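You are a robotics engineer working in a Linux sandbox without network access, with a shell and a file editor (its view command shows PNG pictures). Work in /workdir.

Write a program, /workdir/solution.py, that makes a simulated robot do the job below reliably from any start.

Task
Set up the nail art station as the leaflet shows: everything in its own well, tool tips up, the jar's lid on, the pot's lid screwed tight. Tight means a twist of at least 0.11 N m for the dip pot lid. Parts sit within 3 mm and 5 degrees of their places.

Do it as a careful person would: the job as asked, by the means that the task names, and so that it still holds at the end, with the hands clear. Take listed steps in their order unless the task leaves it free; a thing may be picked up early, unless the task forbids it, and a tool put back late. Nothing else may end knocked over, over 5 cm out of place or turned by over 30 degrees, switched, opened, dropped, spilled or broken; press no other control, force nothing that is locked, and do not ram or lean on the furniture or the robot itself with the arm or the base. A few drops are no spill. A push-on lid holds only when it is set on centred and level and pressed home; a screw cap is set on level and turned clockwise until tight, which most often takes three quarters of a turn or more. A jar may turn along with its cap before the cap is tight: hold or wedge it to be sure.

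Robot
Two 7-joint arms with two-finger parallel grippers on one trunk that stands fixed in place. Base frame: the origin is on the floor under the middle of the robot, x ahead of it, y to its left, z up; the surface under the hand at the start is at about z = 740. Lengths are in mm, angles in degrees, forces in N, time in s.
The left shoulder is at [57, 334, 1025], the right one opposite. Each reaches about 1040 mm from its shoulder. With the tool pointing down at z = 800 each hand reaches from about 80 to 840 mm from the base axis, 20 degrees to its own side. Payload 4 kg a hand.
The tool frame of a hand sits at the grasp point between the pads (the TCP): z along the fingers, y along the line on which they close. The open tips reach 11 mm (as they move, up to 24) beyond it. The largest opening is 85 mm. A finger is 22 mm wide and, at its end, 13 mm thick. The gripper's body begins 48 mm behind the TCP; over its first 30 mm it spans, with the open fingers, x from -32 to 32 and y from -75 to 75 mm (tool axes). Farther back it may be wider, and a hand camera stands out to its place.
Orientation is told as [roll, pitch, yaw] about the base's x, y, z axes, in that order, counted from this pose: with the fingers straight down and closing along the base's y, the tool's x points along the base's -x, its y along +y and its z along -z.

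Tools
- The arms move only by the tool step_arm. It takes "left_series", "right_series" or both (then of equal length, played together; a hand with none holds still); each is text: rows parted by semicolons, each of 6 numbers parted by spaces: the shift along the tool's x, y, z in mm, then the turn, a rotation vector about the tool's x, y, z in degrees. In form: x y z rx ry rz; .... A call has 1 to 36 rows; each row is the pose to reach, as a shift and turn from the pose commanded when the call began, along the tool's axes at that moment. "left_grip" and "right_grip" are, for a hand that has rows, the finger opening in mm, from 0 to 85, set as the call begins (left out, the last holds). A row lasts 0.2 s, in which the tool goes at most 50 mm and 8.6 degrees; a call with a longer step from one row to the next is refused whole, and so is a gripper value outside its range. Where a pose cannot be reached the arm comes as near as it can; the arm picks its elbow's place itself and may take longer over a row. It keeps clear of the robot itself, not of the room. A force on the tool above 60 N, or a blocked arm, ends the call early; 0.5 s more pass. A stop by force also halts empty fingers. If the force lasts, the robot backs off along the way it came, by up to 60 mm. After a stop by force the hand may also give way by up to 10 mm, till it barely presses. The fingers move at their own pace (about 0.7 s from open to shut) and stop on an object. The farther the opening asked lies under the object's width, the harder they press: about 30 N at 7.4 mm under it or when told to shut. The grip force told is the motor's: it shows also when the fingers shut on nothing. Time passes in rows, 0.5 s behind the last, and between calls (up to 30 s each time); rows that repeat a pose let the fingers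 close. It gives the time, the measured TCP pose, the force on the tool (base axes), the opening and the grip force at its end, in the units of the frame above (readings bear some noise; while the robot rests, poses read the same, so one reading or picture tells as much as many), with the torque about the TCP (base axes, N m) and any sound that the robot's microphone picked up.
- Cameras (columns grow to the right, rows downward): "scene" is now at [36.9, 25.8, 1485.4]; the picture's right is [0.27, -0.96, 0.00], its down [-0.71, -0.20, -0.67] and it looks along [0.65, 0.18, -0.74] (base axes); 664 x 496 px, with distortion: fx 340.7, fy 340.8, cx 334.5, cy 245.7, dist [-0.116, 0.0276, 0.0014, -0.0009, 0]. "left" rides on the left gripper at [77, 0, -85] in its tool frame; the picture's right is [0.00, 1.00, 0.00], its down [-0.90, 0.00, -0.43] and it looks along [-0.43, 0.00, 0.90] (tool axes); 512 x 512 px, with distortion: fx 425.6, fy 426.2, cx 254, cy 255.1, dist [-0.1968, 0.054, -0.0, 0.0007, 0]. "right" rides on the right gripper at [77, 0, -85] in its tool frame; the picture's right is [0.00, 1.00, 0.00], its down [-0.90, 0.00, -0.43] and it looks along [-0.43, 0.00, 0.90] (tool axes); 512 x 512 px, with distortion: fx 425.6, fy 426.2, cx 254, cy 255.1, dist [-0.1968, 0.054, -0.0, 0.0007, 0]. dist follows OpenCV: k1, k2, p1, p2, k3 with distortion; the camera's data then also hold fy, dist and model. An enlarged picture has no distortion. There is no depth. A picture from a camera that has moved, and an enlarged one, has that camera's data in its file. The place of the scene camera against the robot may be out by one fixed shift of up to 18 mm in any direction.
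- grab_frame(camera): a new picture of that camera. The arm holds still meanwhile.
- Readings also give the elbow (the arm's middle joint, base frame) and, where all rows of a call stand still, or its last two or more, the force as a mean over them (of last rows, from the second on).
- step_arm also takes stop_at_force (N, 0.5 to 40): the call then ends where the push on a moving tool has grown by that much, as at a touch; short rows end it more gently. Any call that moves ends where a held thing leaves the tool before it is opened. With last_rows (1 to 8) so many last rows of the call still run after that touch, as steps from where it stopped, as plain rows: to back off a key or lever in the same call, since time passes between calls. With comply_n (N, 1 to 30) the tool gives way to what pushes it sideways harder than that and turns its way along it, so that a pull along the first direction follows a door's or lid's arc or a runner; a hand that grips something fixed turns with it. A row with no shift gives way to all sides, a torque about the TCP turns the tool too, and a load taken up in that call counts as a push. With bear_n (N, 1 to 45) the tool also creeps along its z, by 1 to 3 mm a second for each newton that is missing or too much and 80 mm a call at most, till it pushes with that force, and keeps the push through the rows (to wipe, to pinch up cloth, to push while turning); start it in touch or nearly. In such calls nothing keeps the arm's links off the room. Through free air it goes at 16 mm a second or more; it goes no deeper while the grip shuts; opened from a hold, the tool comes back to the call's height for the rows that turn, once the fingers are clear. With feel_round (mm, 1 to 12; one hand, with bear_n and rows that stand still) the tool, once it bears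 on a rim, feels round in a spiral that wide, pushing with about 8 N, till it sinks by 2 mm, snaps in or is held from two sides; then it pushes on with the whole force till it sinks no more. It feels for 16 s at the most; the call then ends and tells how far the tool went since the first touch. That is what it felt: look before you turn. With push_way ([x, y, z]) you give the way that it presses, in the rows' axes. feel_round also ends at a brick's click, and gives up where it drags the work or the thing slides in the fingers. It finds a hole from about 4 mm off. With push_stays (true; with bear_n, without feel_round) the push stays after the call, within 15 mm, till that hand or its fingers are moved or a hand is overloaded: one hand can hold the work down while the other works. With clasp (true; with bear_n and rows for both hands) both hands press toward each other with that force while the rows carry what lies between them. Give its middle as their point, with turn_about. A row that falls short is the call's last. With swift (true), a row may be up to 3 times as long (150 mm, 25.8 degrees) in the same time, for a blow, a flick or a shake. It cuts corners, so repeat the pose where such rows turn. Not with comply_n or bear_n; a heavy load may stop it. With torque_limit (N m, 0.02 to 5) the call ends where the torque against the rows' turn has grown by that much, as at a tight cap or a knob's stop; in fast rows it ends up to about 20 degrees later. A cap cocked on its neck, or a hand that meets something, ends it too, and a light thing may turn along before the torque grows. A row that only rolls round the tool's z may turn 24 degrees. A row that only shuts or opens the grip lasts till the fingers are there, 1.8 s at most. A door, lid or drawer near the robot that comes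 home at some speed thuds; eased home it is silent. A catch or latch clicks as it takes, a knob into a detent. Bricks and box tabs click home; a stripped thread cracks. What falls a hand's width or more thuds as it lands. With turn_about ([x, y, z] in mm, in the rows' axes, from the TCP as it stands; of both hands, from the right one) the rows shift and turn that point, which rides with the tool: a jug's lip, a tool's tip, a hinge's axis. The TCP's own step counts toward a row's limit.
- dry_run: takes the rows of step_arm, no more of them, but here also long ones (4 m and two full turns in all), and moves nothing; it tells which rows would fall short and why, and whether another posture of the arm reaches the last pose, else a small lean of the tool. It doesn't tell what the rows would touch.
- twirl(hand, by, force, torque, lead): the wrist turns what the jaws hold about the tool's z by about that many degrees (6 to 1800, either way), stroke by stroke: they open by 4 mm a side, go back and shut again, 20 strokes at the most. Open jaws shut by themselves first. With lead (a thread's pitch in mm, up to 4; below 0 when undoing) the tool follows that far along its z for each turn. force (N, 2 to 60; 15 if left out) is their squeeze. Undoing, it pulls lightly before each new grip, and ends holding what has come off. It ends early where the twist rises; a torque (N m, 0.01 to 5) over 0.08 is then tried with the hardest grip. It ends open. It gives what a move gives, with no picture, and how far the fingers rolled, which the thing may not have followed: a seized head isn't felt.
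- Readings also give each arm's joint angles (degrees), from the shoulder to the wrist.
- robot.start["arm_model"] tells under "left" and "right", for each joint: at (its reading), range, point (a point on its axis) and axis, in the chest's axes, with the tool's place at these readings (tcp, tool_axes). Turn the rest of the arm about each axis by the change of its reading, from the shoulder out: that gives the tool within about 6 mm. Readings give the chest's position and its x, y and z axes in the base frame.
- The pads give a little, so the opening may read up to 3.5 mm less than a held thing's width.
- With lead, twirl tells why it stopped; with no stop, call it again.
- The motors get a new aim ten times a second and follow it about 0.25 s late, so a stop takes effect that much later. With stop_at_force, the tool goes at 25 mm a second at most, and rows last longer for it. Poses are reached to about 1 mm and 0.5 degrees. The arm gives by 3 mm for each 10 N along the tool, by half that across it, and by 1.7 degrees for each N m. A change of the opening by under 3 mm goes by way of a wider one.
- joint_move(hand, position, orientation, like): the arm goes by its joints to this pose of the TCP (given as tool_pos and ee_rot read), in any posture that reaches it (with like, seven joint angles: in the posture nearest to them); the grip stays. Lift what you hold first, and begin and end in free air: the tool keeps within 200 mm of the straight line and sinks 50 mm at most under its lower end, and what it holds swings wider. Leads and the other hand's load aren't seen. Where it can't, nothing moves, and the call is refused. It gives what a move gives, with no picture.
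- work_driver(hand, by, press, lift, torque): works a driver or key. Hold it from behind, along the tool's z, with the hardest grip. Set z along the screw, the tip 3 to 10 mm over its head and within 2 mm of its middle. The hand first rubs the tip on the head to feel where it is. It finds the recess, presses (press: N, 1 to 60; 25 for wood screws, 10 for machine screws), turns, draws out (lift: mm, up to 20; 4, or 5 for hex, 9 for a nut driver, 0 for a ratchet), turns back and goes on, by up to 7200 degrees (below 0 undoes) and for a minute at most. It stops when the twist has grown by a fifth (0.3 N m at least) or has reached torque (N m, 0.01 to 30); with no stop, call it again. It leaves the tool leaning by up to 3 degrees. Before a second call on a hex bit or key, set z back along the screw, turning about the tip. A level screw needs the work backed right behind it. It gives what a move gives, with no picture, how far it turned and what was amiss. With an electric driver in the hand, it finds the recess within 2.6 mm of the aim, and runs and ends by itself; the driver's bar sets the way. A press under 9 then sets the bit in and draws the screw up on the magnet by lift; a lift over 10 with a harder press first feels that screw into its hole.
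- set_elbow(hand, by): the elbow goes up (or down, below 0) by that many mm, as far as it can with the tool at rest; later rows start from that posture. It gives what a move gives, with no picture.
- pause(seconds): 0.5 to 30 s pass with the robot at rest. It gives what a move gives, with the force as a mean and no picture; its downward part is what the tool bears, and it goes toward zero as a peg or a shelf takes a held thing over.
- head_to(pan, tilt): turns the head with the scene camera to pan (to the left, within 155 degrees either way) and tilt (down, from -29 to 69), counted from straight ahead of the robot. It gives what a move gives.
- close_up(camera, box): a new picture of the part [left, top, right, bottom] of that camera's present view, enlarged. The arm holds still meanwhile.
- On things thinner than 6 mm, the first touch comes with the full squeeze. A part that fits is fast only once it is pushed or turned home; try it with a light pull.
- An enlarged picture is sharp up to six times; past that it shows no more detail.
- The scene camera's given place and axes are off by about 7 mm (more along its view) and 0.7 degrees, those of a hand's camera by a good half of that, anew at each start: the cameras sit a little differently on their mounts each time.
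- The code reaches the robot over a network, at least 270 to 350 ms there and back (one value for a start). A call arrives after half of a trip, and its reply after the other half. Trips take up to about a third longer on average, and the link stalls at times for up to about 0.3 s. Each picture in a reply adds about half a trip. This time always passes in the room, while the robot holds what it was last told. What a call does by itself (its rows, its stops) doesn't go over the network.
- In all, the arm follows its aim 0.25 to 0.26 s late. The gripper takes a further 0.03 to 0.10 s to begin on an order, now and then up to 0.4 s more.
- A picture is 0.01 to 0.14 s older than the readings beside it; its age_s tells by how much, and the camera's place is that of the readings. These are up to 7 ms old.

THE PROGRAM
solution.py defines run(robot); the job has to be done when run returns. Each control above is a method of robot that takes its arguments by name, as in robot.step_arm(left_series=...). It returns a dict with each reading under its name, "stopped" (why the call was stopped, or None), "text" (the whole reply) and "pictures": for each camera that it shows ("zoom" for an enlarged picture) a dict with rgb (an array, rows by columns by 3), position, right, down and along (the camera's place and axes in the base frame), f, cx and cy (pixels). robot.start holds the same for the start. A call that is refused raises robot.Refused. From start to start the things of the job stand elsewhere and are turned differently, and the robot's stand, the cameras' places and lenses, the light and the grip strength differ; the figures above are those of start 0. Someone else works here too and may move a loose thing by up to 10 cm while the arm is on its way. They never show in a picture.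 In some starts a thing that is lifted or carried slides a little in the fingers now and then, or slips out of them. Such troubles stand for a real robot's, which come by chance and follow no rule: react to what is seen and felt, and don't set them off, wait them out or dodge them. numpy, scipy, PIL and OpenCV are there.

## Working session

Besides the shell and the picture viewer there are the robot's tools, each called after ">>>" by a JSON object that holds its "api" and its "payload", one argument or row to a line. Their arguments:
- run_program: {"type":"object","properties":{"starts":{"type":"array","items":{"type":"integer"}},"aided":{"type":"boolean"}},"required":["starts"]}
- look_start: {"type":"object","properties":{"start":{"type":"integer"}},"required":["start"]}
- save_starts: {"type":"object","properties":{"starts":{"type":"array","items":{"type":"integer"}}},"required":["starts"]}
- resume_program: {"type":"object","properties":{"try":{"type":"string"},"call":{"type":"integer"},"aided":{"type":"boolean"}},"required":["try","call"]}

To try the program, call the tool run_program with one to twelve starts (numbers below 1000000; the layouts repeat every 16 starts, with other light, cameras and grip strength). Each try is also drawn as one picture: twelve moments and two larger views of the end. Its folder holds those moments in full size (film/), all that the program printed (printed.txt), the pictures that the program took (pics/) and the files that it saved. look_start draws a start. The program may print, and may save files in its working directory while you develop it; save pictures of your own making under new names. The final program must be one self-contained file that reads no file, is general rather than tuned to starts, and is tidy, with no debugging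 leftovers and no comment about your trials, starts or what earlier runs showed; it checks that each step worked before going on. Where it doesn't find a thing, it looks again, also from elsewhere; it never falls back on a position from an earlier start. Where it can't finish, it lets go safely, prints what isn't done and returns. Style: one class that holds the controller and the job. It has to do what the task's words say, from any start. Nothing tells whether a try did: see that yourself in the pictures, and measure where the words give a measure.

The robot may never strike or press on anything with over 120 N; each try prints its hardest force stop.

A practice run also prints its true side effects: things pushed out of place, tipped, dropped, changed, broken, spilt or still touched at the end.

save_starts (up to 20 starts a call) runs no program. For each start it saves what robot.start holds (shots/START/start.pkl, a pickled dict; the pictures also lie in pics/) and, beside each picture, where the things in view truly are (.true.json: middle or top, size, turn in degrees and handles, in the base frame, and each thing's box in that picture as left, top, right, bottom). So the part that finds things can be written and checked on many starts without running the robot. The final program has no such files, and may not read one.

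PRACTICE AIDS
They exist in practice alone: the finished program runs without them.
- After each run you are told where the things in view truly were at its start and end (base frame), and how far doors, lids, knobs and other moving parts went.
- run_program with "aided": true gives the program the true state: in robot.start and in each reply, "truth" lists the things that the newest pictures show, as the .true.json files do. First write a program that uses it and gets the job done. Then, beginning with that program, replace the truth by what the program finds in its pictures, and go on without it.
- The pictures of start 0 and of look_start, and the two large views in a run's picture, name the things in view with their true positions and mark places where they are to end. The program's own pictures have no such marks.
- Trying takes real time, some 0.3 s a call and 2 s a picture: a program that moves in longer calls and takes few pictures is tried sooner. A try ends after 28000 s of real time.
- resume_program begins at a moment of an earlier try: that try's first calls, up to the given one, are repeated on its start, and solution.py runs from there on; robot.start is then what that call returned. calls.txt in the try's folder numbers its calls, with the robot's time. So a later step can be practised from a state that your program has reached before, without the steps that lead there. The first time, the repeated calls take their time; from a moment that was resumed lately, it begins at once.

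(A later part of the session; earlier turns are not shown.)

```bash
cd /workdir; cat dev/p2_parts.py dev/p3_vision.py; cat dev/lib0.py
```

```text
# ------------------------------------------------------------------------------- the station

DESK = 740.0        # the desk's height until it has been felt
TOP = 34.0          # the organiser's height
WELLS = {           # middle, half size and depth of each well in the organiser's frame
    "jar": (-32.3, 40.4, 27.2, 20), "pot": (-110.0, 40.4, 26.3, 22),
    "saucer": (107.3, -39.8, 29.2, 9), "cocoa": (39.6, -41.6, 16.2, 20),
    "jade": (-12.4, -41.5, 16.3, 20), "ivory": (-64.4, -41.5, 16.3, 20),
    "amber": (-118.0, -41.5, 18.7, 20), "flat brush": (119.6, 45.2, 4.9, 26),
    "striping brush": (79.6, 45.2, 4.9, 26), "marbling tool": (39.6, 45.2, 4.9, 26),
}
ORGANISER = part(
    [solid("wood", rectangle(0, 150, 80), rectangle(TOP, 150, 80))],
    [rectangle(TOP, size, size, (x, y)) if name in ("pot", "jade", "ivory") else ring(TOP, size, 2, (x, y))
     for name, (x, y, size, _) in WELLS.items()])


def bottle(colour, cap, size, power):
    body = lathe(colour, (4, size, power), (27.5, size, power), (33, size - 1.4, power), (36.4, 11.5))
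    return part([body, lathe(cap, (36.4, 10.85), (73, 9.7), (76, 9))], [ring(76, 9)],
                tips=43, width=21, period=90 if power > 2 else None, waist=17, girth=2 * size)


def tool(colour, length):
    return part([lathe(colour, (0, 3.2), (1.5, 4), (100, 4)), lathe(None, (100, 3.8), (118, 2.3))],
                tips=77, width=8, period=None, waist=45, girth=8, length=length)


# tips: how far above its underside a part is gripped, and width: how wide it is there.
# waist and girth: the same for a part that lies on its side.
# period: the turn after which it looks the same in the leaflet (None: any turn).
PARTS = {
    "jar": part([lathe("purple", (0, 25.3), (1.2, 26), (58, 26))], [ring(58, 26), ring(58, 23.1)],
                tips=34, width=52, period=None, waist=14, girth=52),
    "pot": part([lathe("teal", (0, 24.1, 5), (1.6, 25, 5), (50.5, 25, 5), (54.4, 22.4, 5)),
                 lathe("teal", (54.4, 19.4), (64, 19.4))], [ring(64, 19.4), ring(63.5, 17.5)],
                tips=32, width=50, period=360, waist=14, girth=50),
    "jar lid": part([lathe("beech", (7.4, 27), (12.7, 27)), lathe("beech", (12.7, 6.7), (28.5, 8), (30, 5.7))],
                    [ring(12.7, 27)], tips=16.5, width=16, period=None),
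    "pot lid": part([lathe("pink", (0, 23.8), (12.3, 23.8), (14, 22.7))], [ring(14, 22.7)],
                    tips=3.5, width=47, period=None),
    "saucer": part([lathe("cream", (2, 28.3), (18, 28.3))], [ring(18, 28.3), ring(18, 24.9)],
                   tips=11, width=56, period=360),
    "cocoa": bottle("brown", "white", 15, 2),
    "jade": bottle("green", "white", 15, 4.1),
    "ivory": bottle("cream", "black", 15, 4.1),
    "amber": bottle("orange", "black", 17.5, 2),
    "flat brush": tool("yellow", 131),
    "striping brush": tool("blue", 140),
    "marbling tool": tool("red", 134),
}
# ------------------------------------------------------------------------------------ vision

# Hue with its spread, saturation range, and brightness range counted in the desk's brightness.
COLOURS = {
    "wood": (25, 12, 0.33, 0.80, 0.7, 99), "beech": (36, 18, 0.00, 0.68, 1.3, 99),
    "teal": (166, 20, 0.28, 1.00, 0.0, 99), "purple": (282, 42, 0.17, 0.75, 0.0, 99),
    "pink": (333, 16, 0.22, 0.80, 0.8, 99), "orange": (25, 12, 0.72, 1.00, 0.6, 99),
    "green": (128, 24, 0.38, 1.00, 0.0, 99), "brown": (14, 26, 0.30, 1.00, 0.0, 1.5),
    "cream": (40, 25, 0.00, 0.42, 1.3, 99), "white": (40, 180, 0.00, 0.28, 1.4, 99),
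    "black": (40, 180, 0.00, 0.60, 0.0, 1.0), "red": (352, 14, 0.50, 1.00, 0.6, 99),
    "blue": (221, 16, 0.42, 1.00, 0.5, 99), "yellow": (52, 11, 0.36, 1.00, 1.0, 99),
    "cyan": (192, 18, 0.30, 1.00, 0.0, 99),
}


def make_view(picture, pose):
    """A picture with its lens and its camera's pose, balanced so that the desk is grey."""
    rgb = cv2.GaussianBlur(picture["rgb"].astype(np.float32), (0, 0), 0.7)
    top, low = rgb.max(2), rgb.min(2)
    grey = (top - low < 0.27 * top) & (top > 28) & (top < 170)
    desk = np.median(rgb[grey], axis=0) if grey.sum() > 500 else np.full(3, 70.0)
    gain = 1 + (desk.mean() / desk - 1) * ramp(top, 255, 215)[..., None]
    return SimpleNamespace(
        rgb=rgb, hsv=cv2.cvtColor((rgb * gain).astype(np.float32), cv2.COLOR_RGB2HSV), pose=pose,
        level=desk.mean(), focal=np.array([picture["f"], picture.get("fy", picture["f"])]),
        centre=np.array([picture["cx"], picture["cy"]]), size=np.array(rgb.shape[1::-1]),
        lens=np.array(picture.get("dist", np.zeros(5))), likeness={}, blockers=[])


def camera_pose(picture):
    pose = shift(*picture["position"])
    axes = np.stack([picture["right"], picture["down"], picture["along"]], 1)
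    pose[:3, :3] = Rotation.from_matrix(axes).as_matrix()
    return pose


def project(view, points, pose=None):
    pose = view.pose if pose is None else pose
    local = (points - pose[:3, 3]) @ pose[:3, :3]
    depth = np.maximum(local[..., 2], 1.0)
    x, y = np.clip(local[..., 0] / depth, -2, 2), np.clip(local[..., 1] / depth, -2, 2)
    k1, k2, p1, p2, k3 = view.lens
    r = x * x + y * y
    gain = 1 + r * (k1 + r * (k2 + r * k3))
    bent = np.stack([x * gain + 2 * p1 * x * y + p2 * (r + 2 * x * x),
                     y * gain + 2 * p2 * x * y + p1 * (r + 2 * y * y)], -1)
    return bent * view.focal + view.centre


def pixels_per_mm(view, point):
    return view.focal[0] / max((point - view.pose[:3, 3]) @ view.pose[:3, 2], 50.0)


def in_picture(view, pixels, margin=2.0):
    return ((pixels >= margin) & (pixels <= view.size - 1 - margin)).all(-1)


def sample(image, pixels):
    """The image at these pixels, and nought outside it."""
    flat = pixels.reshape(-1, 2).astype(np.float32)
    padded = np.vstack([flat, np.zeros((1024 - len(flat) % 1024, 2), np.float32)])
    values = cv2.remap(image, padded.reshape(-1, 1024, 2), None, cv2.INTER_LINEAR)
    return values.reshape(len(padded), -1)[:len(flat)].reshape(pixels.shape[:-1] + image.shape[2:])


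def likeness(view, colour):
    """How much each pixel looks like the colour, from 0 to 1."""
    if colour not in view.likeness:
        hue, spread, pale, deep, dark, bright = COLOURS[colour]
        h, s, v = cv2.split(view.hsv)
        tint = ramp(abs(wrap(h - hue)), spread + 10, spread)
        if pale == 0:
            tint = np.maximum(tint, ramp(s, 0.2, 0.1))
        shade = ramp(v / view.level, dark - 0.25, dark) * ramp(v / view.level, bright + 0.5, bright)
        depth = ramp(s, pale - 0.12, pale) * ramp(s, deep + 0.12, deep)
        view.likeness[colour] = (tint * shade * depth).astype(np.float32)
    return view.likeness[colour]


def hidden(eye, points, blockers):
    """Which points lie behind or in one of the blockers: (solid, pose, added thickness)."""
    covered = np.zeros(len(points), bool)
    for body, pose, margin in blockers:
        back = inv(pose)
        start = apply(back, eye)
        rays = apply(back, points) - start
        nearest = np.clip(rays @ (body.middle - start) / (rays * rays).sum(1), 0, 1)
        near = norm(start + nearest[:, None] * rays - body.middle, axis=1) < body.reach + margin + 1
        if near.any():
            gap = body.planes[:, :3] @ start + body.planes[:, 3] - margin
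            slope = rays[near] @ body.planes[:, :3].T
            crossing = -gap / np.where(abs(slope) < 1e-9, 1e-9, slope)
            enter = np.where(slope < 0, crossing, 0).max(1)
            leave = np.where(slope >= 0, crossing, 1).min(1)
            covered[near] |= np.maximum(enter, 0) < np.minimum(leave, 1)
    return covered


def outline(view, model, pose, blockers=()):
    """Points on the edges that a part shows at this pose, with their normals in the picture."""
    eye = view.pose[:3, 3]
    loops = []
    for index, body in enumerate(model.solids):
        local = apply(inv(view.pose) @ pose, body.corners)
        flat = (local[:, :2] / np.maximum(local[:, 2:], 1.0)).astype(np.float32)
        order = cv2.convexHull(flat, clockwise=False, returnPoints=False).ravel()
        loops.append((index, body.corners[order]))
    loops += [(-1, rim) for rim in model.rims]
    pitch = max(model.radius, model.height / 2) ** 0.5 / 2.6
    points, tangents, owners = [], [], []
    for index, loop in loops:
        sides = np.roll(loop, -1, 0) - loop
        ends = np.cumsum(norm(sides, axis=1))
        count = max(int(ends[-1] / pitch), 12)
        marks = (np.arange(count) + 0.5) * ends[-1] / count
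        which = np.searchsorted(ends, marks)
        way = sides[which] / norm(sides[which], axis=1)[:, None]
        points.append(loop[which] + sides[which] - way * (ends[which] - marks)[:, None])
        tangents.append(way)
        owners.append(np.full(count, index))
    points, tangents, owners = np.vstack(points), np.vstack(tangents), np.concatenate(owners)
    world = apply(pose, points)
    pixels = project(view, world)
    along = project(view, apply(pose, points + 0.1 * tangents)) - pixels
    normals = np.c_[along[:, 1], -along[:, 0]] / (norm(along, axis=1)[:, None] + 1e-9)
    facing = ~hidden(eye, world, [(body, pose, -0.25) for body in model.solids])
    shown = facing & ~hidden(eye, world, [*view.blockers, *blockers])
    return SimpleNamespace(points=points[shown], normals=normals[shown], owners=owners[shown],
                           whole=max(facing.sum(), 1))


def contrast(one, other):
    return norm(one - other, axis=-1) / ((one + other).mean(-1) + 40)


def scores(view, model, edges, world, inset):
    """For sets of edge points: how well the colours fit, and how much contrast the edges have."""
    pixels = project(view, world)
    inner, outer = pixels - inset * edges.normals, pixels + inset * edges.normals
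    seen = in_picture(view, pixels, inset)
    change = ramp(contrast(sample(view.rgb, inner), sample(view.rgb, outer)), 0.02, 0.22) * seen
    coloured, weight = 0.0, 1e-6
    for index, body in enumerate(model.solids):
        own = edges.owners == index
        if body.colour and own.any():
            like = likeness(view, body.colour)
            fit = sample(like, inner[:, own]) * change[:, own]
            if body.colour != "black":
                fit *= 1 - 0.5 * sample(like, outer[:, own])
            share = (2.0 if index == 0 else 0.3 if body.colour == "black" else 1.0)
            coloured = coloured + share * fit.mean(1)
            weight += share
    return coloured / weight + np.zeros(len(world)), change.sum(1) / max(len(edges.points), 1)


def measure(view, edges, pose, reach):
    """The nearest clear edge in the picture across each edge point, within so many pixels."""
    pixels = project(view, apply(pose, edges.points))
    pitch = 0.5 if reach < 8 else 1.0
    offsets = np.arange(-reach - 3 * pitch, reach + 3.1 * pitch, pitch)
    line = pixels[:, None] + edges.normals[:, None] * offsets[:, None]
    profile = sample(view.rgb, line)
    slope = norm(profile[:, 4:] - profile[:, :-4], axis=-1)
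    strength = contrast(profile[:, 4:], profile[:, :-4])[:, 1:-1]
    peak = (slope[:, 1:-1] >= slope[:, :-2]) & (slope[:, 1:-1] > slope[:, 2:])
    merit = peak * np.minimum(strength, 0.5) * np.exp(-0.5 * (offsets[3:-3] / reach) ** 2)
    best, row = merit.argmax(1), np.arange(len(pixels))
    left, middle, right = (slope[row, best + k] for k in range(3))
    offset = offsets[3:-3][best] + pitch * 0.5 * (left - right) / (left - 2 * middle + right - 1e-6)
    weight = peak[row, best] * ramp(strength[row, best], 0.025, 0.14) * in_picture(view, line).all(1)
    offset = np.where(weight > 0, offset, 0.0)
    return SimpleNamespace(view=view, points=edges.points, normals=edges.normals, weight=weight,
                           pixels=pixels + edges.normals * offset[:, None], offset=offset)


def misfit(marks, pose, camera=None):
    """By how many pixels the edges of a part at this pose miss the measured ones."""
    pixels = project(marks.view, apply(pose, marks.points), camera)
    return ((pixels - marks.pixels) * marks.normals).sum(1)


def solve(residuals, weight, start, spread, scale, rounds=3):
    """Robust least squares, each unknown drawn to nought according to its spread."""
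    unknowns = np.array(start, float)
    pull = 1 / np.asarray(spread, float) ** 2
    for _ in range(rounds):
        error = residuals(unknowns)
        slopes = np.stack([residuals(unknowns + nudge) - error
                           for nudge in 0.01 * np.eye(len(unknowns))], 1) / 0.01
        weighted = slopes.T * (weight / (1 + (error / scale) ** 2) / (2 * scale) ** 2)
        unknowns -= np.linalg.solve(weighted @ slopes + np.diag(pull),
                                    weighted @ error + pull * unknowns)
    return unknowns


def refine(view, model, posed, spread, reaches, blockers=()):
    """Fits a part's edges to the picture.  posed(unknowns) gives the part's pose."""
    unknowns = np.zeros(len(spread))
    for reach in reaches:
        edges = outline(view, model, posed(unknowns), blockers)
        if len(edges.points) < 12:
            return SimpleNamespace(pose=posed(unknowns), score=0.0, shown=0.0, marks=None)
        marks = measure(view, edges, posed(unknowns), reach)
        unknowns = solve(lambda u: misfit(marks, posed(u)), marks.weight, unknowns, spread,
                         max(reach / 5, 0.45), rounds=2)
    pose = posed(unknowns)
    world = apply(pose, edges.points)
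    seen = in_picture(view, project(view, world)).sum()
    scale = pixels_per_mm(view, world.mean(0))
    close = ramp(abs(misfit(marks, pose)), max(1.6, 0.8 * scale), max(0.8, 0.4 * scale))
    colour, _ = scores(view, model, edges, world[None], max(1.8, 1.3 * scale))
    support = (marks.weight * close).sum() / max(seen, 1)
    colour = colour[0] * len(world) / max(seen, 1)
    shown = seen / edges.whole
    return SimpleNamespace(pose=pose, marks=marks, shown=shown, support=support, colour=colour,
                           score=np.sqrt(support * colour) * ramp(shown, 0.1, 0.4))


def about_middle(model, pose, vector):
    """The pose shifted, and turned about the part's middle, along the axes of its frame of reference."""
    middle = apply(pose, [0, 0, model.height / 2])
    return shift(*middle) @ step(vector) @ shift(*-middle) @ pose


def refine_level(view, model, pose, blockers=(), reach=5.0):
    """Fits a part that rests on something level."""
    scale = pixels_per_mm(view, pose[:3, 3])
    reaches = np.maximum(np.array([1.0, 0.6, 0.4, 0.3]) * reach * scale, [3.5, 2.5, 2, 2])
    return refine(view, model, lambda u: about_middle(model, pose, [*u[:3], 0, 0, u[3]]),
                  [2 * reach, 2 * reach, 0.3, 10], reaches, blockers)


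def search(view, model, attitudes, spots, blockers=(), keep=5):
    """Fits of a part, best first, from these attitudes (poses over the origin) at these spots."""
    present = cv2.blur(likeness(view, model.solids[0].colour), (5, 5))
    eye, guesses = view.pose[:3, 3], []
    for attitude in attitudes:
        probes = apply(attitude, 0.6 * model.solids[0].middle + 0.4 * np.vstack(
            [model.solids[0].corners[::len(model.solids[0].corners) // 7]]))
        middle = apply(attitude, model.solids[0].middle)
        probes = np.vstack([probes, middle + 2.2 * (probes - middle)])
        likely = spots[sample(present, project(view, spots[:, None] + probes)).mean(1) > 0.2]
        tiles = np.round(likely[:, :2] / (0.16 * (eye[2] - middle[2])))
        for tile in np.unique(tiles, axis=0):
            group = likely[(tiles == tile).all(1)]
            edges = outline(view, model, shift(*group.mean(0)) @ attitude, blockers)
            if len(edges.points) < 0.25 * edges.whole:
                continue
            thin = slice(None, None, max(len(edges.points) // 70, 1))
            edges = SimpleNamespace(points=edges.points[thin], normals=edges.normals[thin],
                                    owners=edges.owners[thin])
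            inset = max(2.5 * pixels_per_mm(view, group.mean(0) + middle), 2.0)
            colour, edge = scores(view, model, edges, group[:, None] + apply(attitude, edges.points), inset)
            total = colour * (0.5 + edge)
            guesses += [(total[k], shift(*group[k]) @ attitude) for k in np.argsort(-total)[:2]]
    chosen = []
    for _, pose in sorted(guesses, key=lambda guess: -guess[0]):
        gaps = (vector_of(inv(other) @ pose) for other in chosen)
        if all(norm(gap[:3]) > 12 or norm(gap[3:]) > 20 for gap in gaps):
            chosen.append(pose)
        if len(chosen) == keep:
            break
    fits = [refine_level(view, model, pose, blockers) for pose in chosen]
    return sorted(fits, key=lambda fit: -fit.score)
import numpy as np, pickle
from scipy.spatial.transform import Rotation as Rot
R0=np.diag([-1.,1,-1])
def rz(a): return Rot.from_euler('z',a,degrees=True).as_matrix()
def ry(a): return Rot.from_euler('y',a,degrees=True).as_matrix()
def pose(p,R):
    T=np.eye(4);T[:3,:3]=R;T[:3,3]=p;return T
def down(p,yaw=0,tilt=0):
    # tilt>0: fingers point away from the camera side
    return pose(p,rz(yaw)@ry(-tilt)@R0)
class Bot:
    def __init__(s,robot):
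        s.r=robot; s.st=dict(robot.start); s.log=[]
    def T(s,h):
        return pose(s.st[h+'_tool_pos'],Rot.from_euler('xyz',s.st[h+'_ee_rot'],degrees=True).as_matrix()@R0)
    def rows(s,h,targets,step=40,turn=8):
        M=s.T(h); Mi=np.linalg.inv(M); cur=M; out=[]
        for T in targets:
            rv=Rot.from_matrix(cur[:3,:3].T@T[:3,:3]).as_rotvec()
            n=int(max(1,np.ceil(np.linalg.norm(T[:3,3]-cur[:3,3])/step),np.ceil(np.degrees(np.linalg.norm(rv))/turn)))
            for k in range(1,n+1):
                P=pose(cur[:3,3]+(T[:3,3]-cur[:3,3])*k/n,cur[:3,:3]@Rot.from_rotvec(rv*k/n).as_matrix())
                D=Mi@P; out.append(list(D[:3,3])+list(Rot.from_matrix(D[:3,:3]).as_rotvec(degrees=True)))
            cur=T
        return ';'.join(' '.join('%.2f'%v for v in r) for r in out)
    def go(s,h,*targets,grip=None,step=40,turn=8,**k):
        a={h+'_series':s.rows(h,targets,step,turn)}
        if grip is not None:a[h+'_grip']=grip
        r=s.r.step_arm(**a,**k); s.st.update(r)
        M=s.T(h);T=targets[-1]
        print(h,'t',r['t'],'err',np.round(M[:3,3]-T[:3,3],1),np.round(Rot.from_matrix(M[:3,:3]@T[:3,:3].T).as_rotvec(degrees=True),2),r['stopped'],'F',r[h+'_contact_force'],'w',r[h+'_width'],r[h+'_grasp_force'],r[h+'_joint angles'],r.get(h+" joints allow a turn about the tool's z of"))
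        return r
    def pic(s,c,box=None,tag=''):
        r=s.r.grab_frame(camera=c) if box is None else s.r.close_up(camera=c,box=[int(v) for v in box])
        p=r['pictures'][c if box is None else 'zoom']
        s.log.append(dict(cam=c,pic=p,tag=tag,box=box,truth=r.get('truth'),T=s.T(c) if c!='scene' else None,width=s.st.get(c+'_width')))
        return p
    def save(s): pickle.dump(s.log,open('log.pkl','wb'))
def truth(st):
    t=st['truth']
    return {x['name']:x for x in t}
NOM=pose([77,0,-85],np.array([[0,1,0],[-.9026,0,-.4305],[-.4305,0,.9026]]).T)
def dl(v): return pose(v[:3],Rot.from_rotvec(v[3:],degrees=True).as_matrix())
MOUNT1={'left':NOM@dl([4.39,-1.04,-9.84,-.12,-.25,-.49]),'right':NOM@dl([.21,2.42,-.67,-.02,.19,.24])}
def aim(p,yaw,tilt,dist,up=0.1):
    T=down([0,0,0],yaw,tilt);C=T@NOM
    T[:3,3]=np.array(p)-C[:3,2]*dist-C[:3,3]+C[:3,1]*dist*up
    return T
def boxat(b,h,p,size):
    C=b.T(h)@MOUNT1[h];q=(np.array(p)-C[:3,3])@C[:3,:3];u=q[:2]/q[2]*425+255;r=size/2/q[2]*425
    return np.clip([u[0]-r,u[1]-r,u[0]+r,u[1]+r],0,511)
```

```bash
cd /workdir; cat dev/mont.py dev/clean.sh; ls runs/008_start1 runs/008_start1/pics shots/1 shots/1/pics; cat shots/1/pics/*scene*.true.json | head -60; python3 -c "
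import pickle
s=pickle.load(open('shots/1/start.pkl','rb'))
for k,v in s.items():
    if k=='pictures': print({a:{x:(y if x!='rgb' else y.shape) for x,y in b.items()} for a,b in v.items()})
    else: print(k,repr(v)[:1500])
"
```

```text
import sys,cv2,numpy as np
# mont.py out cols scale files...
out,cols,sc=sys.argv[1],int(sys.argv[2]),float(sys.argv[3])
ims=[]
for f in sys.argv[4:]:
    i=cv2.imread(f); i=cv2.resize(i,None,fx=sc,fy=sc,interpolation=cv2.INTER_AREA if sc<1 else cv2.INTER_CUBIC)
    cv2.putText(i,'/'.join(f.split('/')[-3::2])[-34:-4],(3,12),0,0.4,(0,255,255),1)
    ims.append(i)
H=max(i.shape[0] for i in ims);W=max(i.shape[1] for i in ims)
rows=(len(ims)+cols-1)//cols
M=np.zeros((rows*H,cols*W,3),np.uint8)
for k,i in enumerate(ims):
    M[k//cols*H:k//cols*H+i.shape[0],k%cols*W:k%cols*W+i.shape[1]]=i
cv2.imwrite(out,M)
true
runs/008_start1:
calls.txt
film
film.png
log.pkl
pics
printed.txt
solution.py

runs/008_start1/pics:
000_left.json
000_left.png
000_right.json
000_right.png
000_scene.json
000_scene.png
005_scene.json
005_scene.png
006_zoom.json
006_zoom.png
007_zoom.json
007_zoom.png
008_zoom.json
008_zoom.png

shots/1:
pics
start.pkl

shots/1/pics:
000_left.json
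000_left.png
000_left.true.json
000_right.json
000_right.png
000_right.true.json
000_scene.json
000_scene.png
000_scene.true.json
{"time_s": 0.0, "things": [{"name": "desk organiser", "centre": [459.0, 51.0, 757.0], "size": [300.0, 160.0, 34.0], "yaw": -85.0, "tilt": 0, "foot_top_z": [740.0, 774.0], "box": [286, 275, 401, 336]}, {"name": "amber polish bottle", "centre": [448.0, -176.0, 778.0], "size": [35.0, 35.0, 76.0], "yaw": -53.0, "tilt": 0, "foot_top_z": [740.0, 816.0], "box": [418, 304, 435, 327]}, {"name": "ivory polish bottle", "centre": [623.0, -73.0, 778.0], "size": [30.0, 30.0, 76.0], "yaw": 147.0, "tilt": 0, "foot_top_z": [740.0, 816.0], "box": [385, 250, 397, 272]}, {"name": "jade polish bottle", "centre": [334.0, -141.0, 778.0], "size": [30.0, 30.0, 76.0], "yaw": -125.0, "tilt": 0, "foot_top_z": [740.0, 816.0], "box": [405, 345, 423, 367]}, {"name": "cocoa polish bottle", "centre": [631.0, -165.0, 778.0], "size": [30.0, 30.0, 76.0], "yaw": 76.0, "tilt": 0, "foot_top_z": [740.0, 816.0], "box": [414, 252, 427, 273]}, {"name": "mixing saucer", "centre": [582.0, -281.0, 749.0], "size": [56.0, 56.0, 18.0], "yaw": 25.0, "tilt": 0, "foot_top_z": [740.0, 758.0], "box": [447, 275, 468, 293]}, {"name": "dip pot", "centre": [626.0, 231.0, 772.0], "size": [50.0, 50.0, 64.0], "yaw": 42.0, "tilt": 0, "foot_top_z": [740.0, 804.0], "box": [286, 238, 306, 262]}, {"name": "wipes jar", "centre": [347.0, 449.0, 769.0], "size": [52.0, 52.0, 58.0], "yaw": -177.0, "tilt": 0, "foot_top_z": [740.0, 798.0], "box": [182, 303, 209, 331]}, {"name": "wipes jar lid", "centre": [559.0, 383.0, 755.0], "size": [54.0, 54.0, 30.0], "yaw": 81.0, "tilt": 0, "foot_top_z": [740.0, 770.0], "box": [237, 257, 254, 271]}, {"name": "marbling tool", "centre": [442.0, 321.0, 758.0], "size": [8.0, 8.0, 134.0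], "yaw": -74.0, "tilt": 90, "foot_top_z": [754.0, 762.0], "box": [248, 278, 254, 317]}, {"name": "striping brush", "centre": [456.0, 283.0, 758.0], "size": [8.0, 8.0, 140.0], "yaw": -74.0, "tilt": 90, "foot_top_z": [754.0, 762.0], "box": [263, 276, 267, 317]}, {"name": "flat brush", "centre": [429.0, 359.0, 758.0], "size": [8.0, 8.0, 131.0], "yaw": -74.0, "tilt": 90, "foot_top_z": [754.0, 762.0], "box": [234, 279, 241, 319]}, {"name": "dip pot lid", "centre": [378.0, -253.0, 747.0], "size": [47.0, 47.0, 14.0], "yaw": 118.0, "tilt": 0, "foot_top_z": [740.0, 754.0], "box": [445, 337, 465, 357]}, {"name": "brush rest", "centre": [430.0, 318.0, 749.0], "size": [112.0, 72.0, 18.0], "yaw": -74.0, "tilt": 0, "foot_top_z": [740.0, 758.0], "box": [230, 288, 272, 317]}, {"name": "teal mailer right inner wall", "centre": [443.0, 505.0, 741.0], "handles": [[443.0, 484.0, 741.0]], "moves": "turns", "axis": [-1.0, 0.0, 0.0], "pivot": [443.0, 532.0, 741.0], "now": -0.0, "shut_open": [90.0, 0.0], "box": [181, 276, 212, 304]}, {"name": "station leaflet", "centre": [847.0, 157.0, 873.0], "size": [420.0, 193.0, 265.0], "yaw": -84.0, "tilt": 0, "foot_top_z": [740.0, 1005.0], "box": [269, 141, 396, 233]}]}stopped None
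text 't: 0.0\nleft_tool_pos: [492.8, 229.2, 1038.6]\nleft_ee_rot: [0.0, 0.0, 0.0]\nleft_contact_force: [0.7, 0.3, -0.2]\nleft_moment: [0.0, 0.0, 0.0]\nleft_width: 85.1\nleft_grasp_force: 0.1\nleft_joint angles: [-7.5, 22.1, -30.1, 83.6, 11.1, 77.3, 156.8]\nleft_elbow: [213.4, 355.1, 1414.5]\nright_tool_pos: [447.4, -105.0, 1076.7]\nright_ee_rot: [0.0, 0.0, 0.0]\nright_contact_force: [0.3, 0.0, -0.2]\nright_moment: [-0.02, -0.01, -0.01]\nright_width: 85.2\nright_grasp_force: 0.0\nright_joint angles: [13.1, 20.9, -25.3, 77.2, 8.8, 83.8, 142.1]\nright_elbow: [203.0, -302.6, 1417.3]\nchest position: [-0.1, -0.0, 1024.9]\nchest axes: [[1.0, -0.0002, 0.0], [0.0002, 1.0, 0.0], [0.0, 0.0, 1.0]]\nhead pan, tilt: [9.8, 48.7]'
t 0.0
left_tool_pos [492.8, 229.2, 1038.6]
left_ee_rot [0.0, 0.0, 0.0]
left_contact_force [0.7, 0.3, -0.2]
left_moment [0.0, 0.0, 0.0]
left_width 85.1
left_grasp_force 0.1
left_joint angles [-7.5, 22.1, -30.1, 83.6, 11.1, 77.3, 156.8]
left_elbow [213.4, 355.1, 1414.5]
right_tool_pos [447.4, -105.0, 1076.7]
right_ee_rot [0.0, 0.0, 0.0]
right_contact_force [0.3, 0.0, -0.2]
right_moment [-0.02, -0.01, -0.01]
right_width 85.2
right_grasp_force 0.0
right_joint angles [13.1, 20.9, -25.3, 77.2, 8.8, 83.8, 142.1]
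right_elbow [203.0, -302.6, 1417.3]
chest position [-0.1, -0.0, 1024.9]
chest axes [[1.0, -0.0002, 0.0], [0.0002, 1.0, 0.0], [0.0, 0.0, 1.0]]
head pan, tilt [9.8, 48.7]
{'scene': {'position': array([  38. ,   16.3, 1484. ]), 'right': array([ 0.1707, -0.9853,  0.    ]), 'down': array([-0.7405, -0.1283, -0.6597]), 'along': array([ 0.65  ,  0.1126, -0.7515]), 'f': 290.2, 'cx': 334.5, 'cy': 245.7, 'fy': 290.3, 'dist': array([-0.116 ,  0.0276,  0.0014, -0.0009,  0.    ]), 'model': 'radial', 'age_s': 0.045, 'rgb': (496, 664, 3)}, 'right': {'position': array([ 369.4, -103.9, 1160.6]), 'right': array([6.e-04, 1.e+00, 1.e-04]), 'down': array([ 9.029e-01, -5.000e-04,  4.298e-01]), 'along': array([ 4.298e-01, -1.000e-04, -9.029e-01]), 'f': 425.6, 'cx': 254.0, 'cy': 255.1, 'fy': 426.2, 'dist': array([-0.1968,  0.054 , -0.    ,  0.0007,  0.    ]), 'model': 'radial', 'age_s': 0.036, 'rgb': (512, 512, 3)}, 'left': {'position': array([ 420. ,  229.4, 1115.8]), 'right': array([3.e-04, 1.e+00, 6.e-04]), 'down': array([ 9.030e-01, -5.000e-04,  4.297e-01]), 'along': array([ 4.297e-01,  3.000e-04, -9.030e-01]), 'f': 425.6, 'cx': 254.0, 'cy': 255.1, 'fy': 426.2, 'dist': array([-0.1968,  0.054 , -0.    ,  0.0007,  0.    ]), 'model': 'radial', 'age_s': 0.044, 'rgb': (512, 512, 3)}}
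arm_model {'left': {'at': [-7.52, 22.09, -30.11, 83.6, 11.15, 77.29, 156.8], 'range': [[-175.0, 175.0], [-126.0, 126.0], [-175.0, 175.0], [2.0, 145.0], [-175.0, 175.0], [-117.0, 117.0], [-175.0, 175.0]], 'point': [[60.0, 330.0, -128.4], [59.3, 335.3, 0.0], [136.9, 352.0, 194.9], [213.1, 356.5, 391.1], [397.7, 270.5, 346.4], [492.6, 229.6, 323.1], [492.6, 229.4, 155.7]], 'axis': [[0.0, 0.0, -1.0], [-0.1309, 0.9914, 0.0], [0.3728, 0.0492, 0.9266], [0.3476, 0.9185, -0.1886], [0.8965, -0.3845, -0.2199], [0.3942, 0.919, 0.0], [0.0, 0.0, -1.0]], 'slides': [False, False, False, False, False, False, False], 'tcp': [492.6, 229.4, 13.6], 'tool_axes': [[-1.0, 0.0002, 0.0], [0.0002, 1.0, 0.0], [0.0, 0.0, -1.0]]}, 'right': {'at': [13.11, 20.9, -25.32, 77.19, 8.83, 83.84, 142.07], 'range': [[-175.0, 175.0], [-126.0, 126.0], [-175.0, 175.0], [2.0, 145.0], [-175.0, 175.0], [-117.0, 117.0], [-175.0, 175.0]], 'point': [[60.0, -330.0, -128.4], [61.2, -335.2, 0.0], [135.8, -324.4, 196.5], [205.1, -302.4, 394.1], [364.8, -170.0, 372.7], [447.7, -105.1, 361.3], [447.6, -105.0, 193.9]], 'axis': [[0.0, 0.0, 1.0], [-0.2268, 0.9739, 0.0], [-0.3474, -0.0809, -0.9342], [-0.5942, 0.7897, 0.1526], [-0.7844, -0.6109, 0.1072], [-0.6145, 0.7889, 0.0], [0.0, 0.0, 1.0]], 'slides': [False, False, False, False, False, False, False], 'tcp': [447.6, -105.0, 51.8], 'tool_axes': [[-1.0, 0.0003, 0.0], [0.0003, 1.0, 0.0], [0.0, 0.0, -1.0]]}}
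```

View /workdir/start0/pics/000_scene.png

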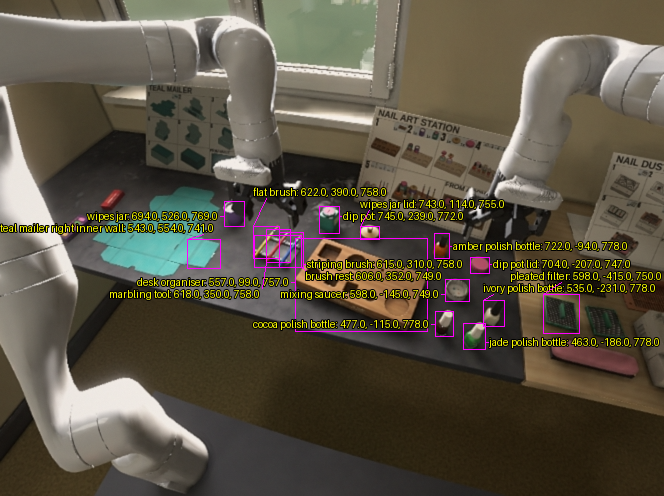

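```bash
cd /workdir; python3 dev/mont.py dev/a.png 3 0.9 runs/008_start{1,8,12,14}/pics/00{6,7,8}_zoom.png; python3 -c "
import cv2;print(cv2.imread('runs/008_start1/pics/006_zoom.png').shape)"; cat runs/008_start1/solution.py; cat runs/008_start8/printed.txt | cut -c1-250
```

```text
(498, 664, 3)
import sys; sys.path.insert(0,'/workdir/dev')
from lib0 import *
def run(robot):
    b=Bot(robot)
    b.go('left',down([380,540,1060],70)); b.go('right',down([380,-540,1060],-70))
    r=robot.head_to(pan=2,tilt=50); b.st.update(r)
    b.pic('scene',tag='wide')
    for box in ([70,160,330,355],[200,160,460,355],[330,160,590,355]): b.pic('scene',box=box,tag='survey')
    t={a['name']:a for a in b.log[0]['truth']}
    if 'station leaflet' in t: b.pic('scene',box=t['station leaflet']['box'],tag='leaflet')
    b.save()
    if abs(robot.start['left_tool_pos'][0]-492.8)<.2:
        r=robot.dry_run(left_series='0 0 100 0 0 0;-300 0 100 0 0 0;-900 0 100 0 0 0;0 0 0 0 0 170;0 0 0 0 0 -20');print({k:v for k,v in r.items() if k!='truth'})
        r=robot.dry_run(left_series='0 0 100 0 0 0');print({k:v for k,v in r.items() if k!='truth'})
left t 2.6 err [-1.7 -0.5 -0.1] [-0.1  -0.28  0.  ] None F [0.3, 0.6, 0.7] w 85.2 0.0 [23.8, 38.8, 102.6, 94.3, -38.1, 94.5, -171.3] [360.0, -20.0]
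right t 5.7 err [-1.1 -0.4  0. ] [-0.03 -0.22  0.  ] None F [0.7, -0.4, 0.6] w 84.8 0.1 [-53.8, 11.8, -24.8, 91.9, 4.9, 77.3, 138.4] [320.0, -40.0]
```

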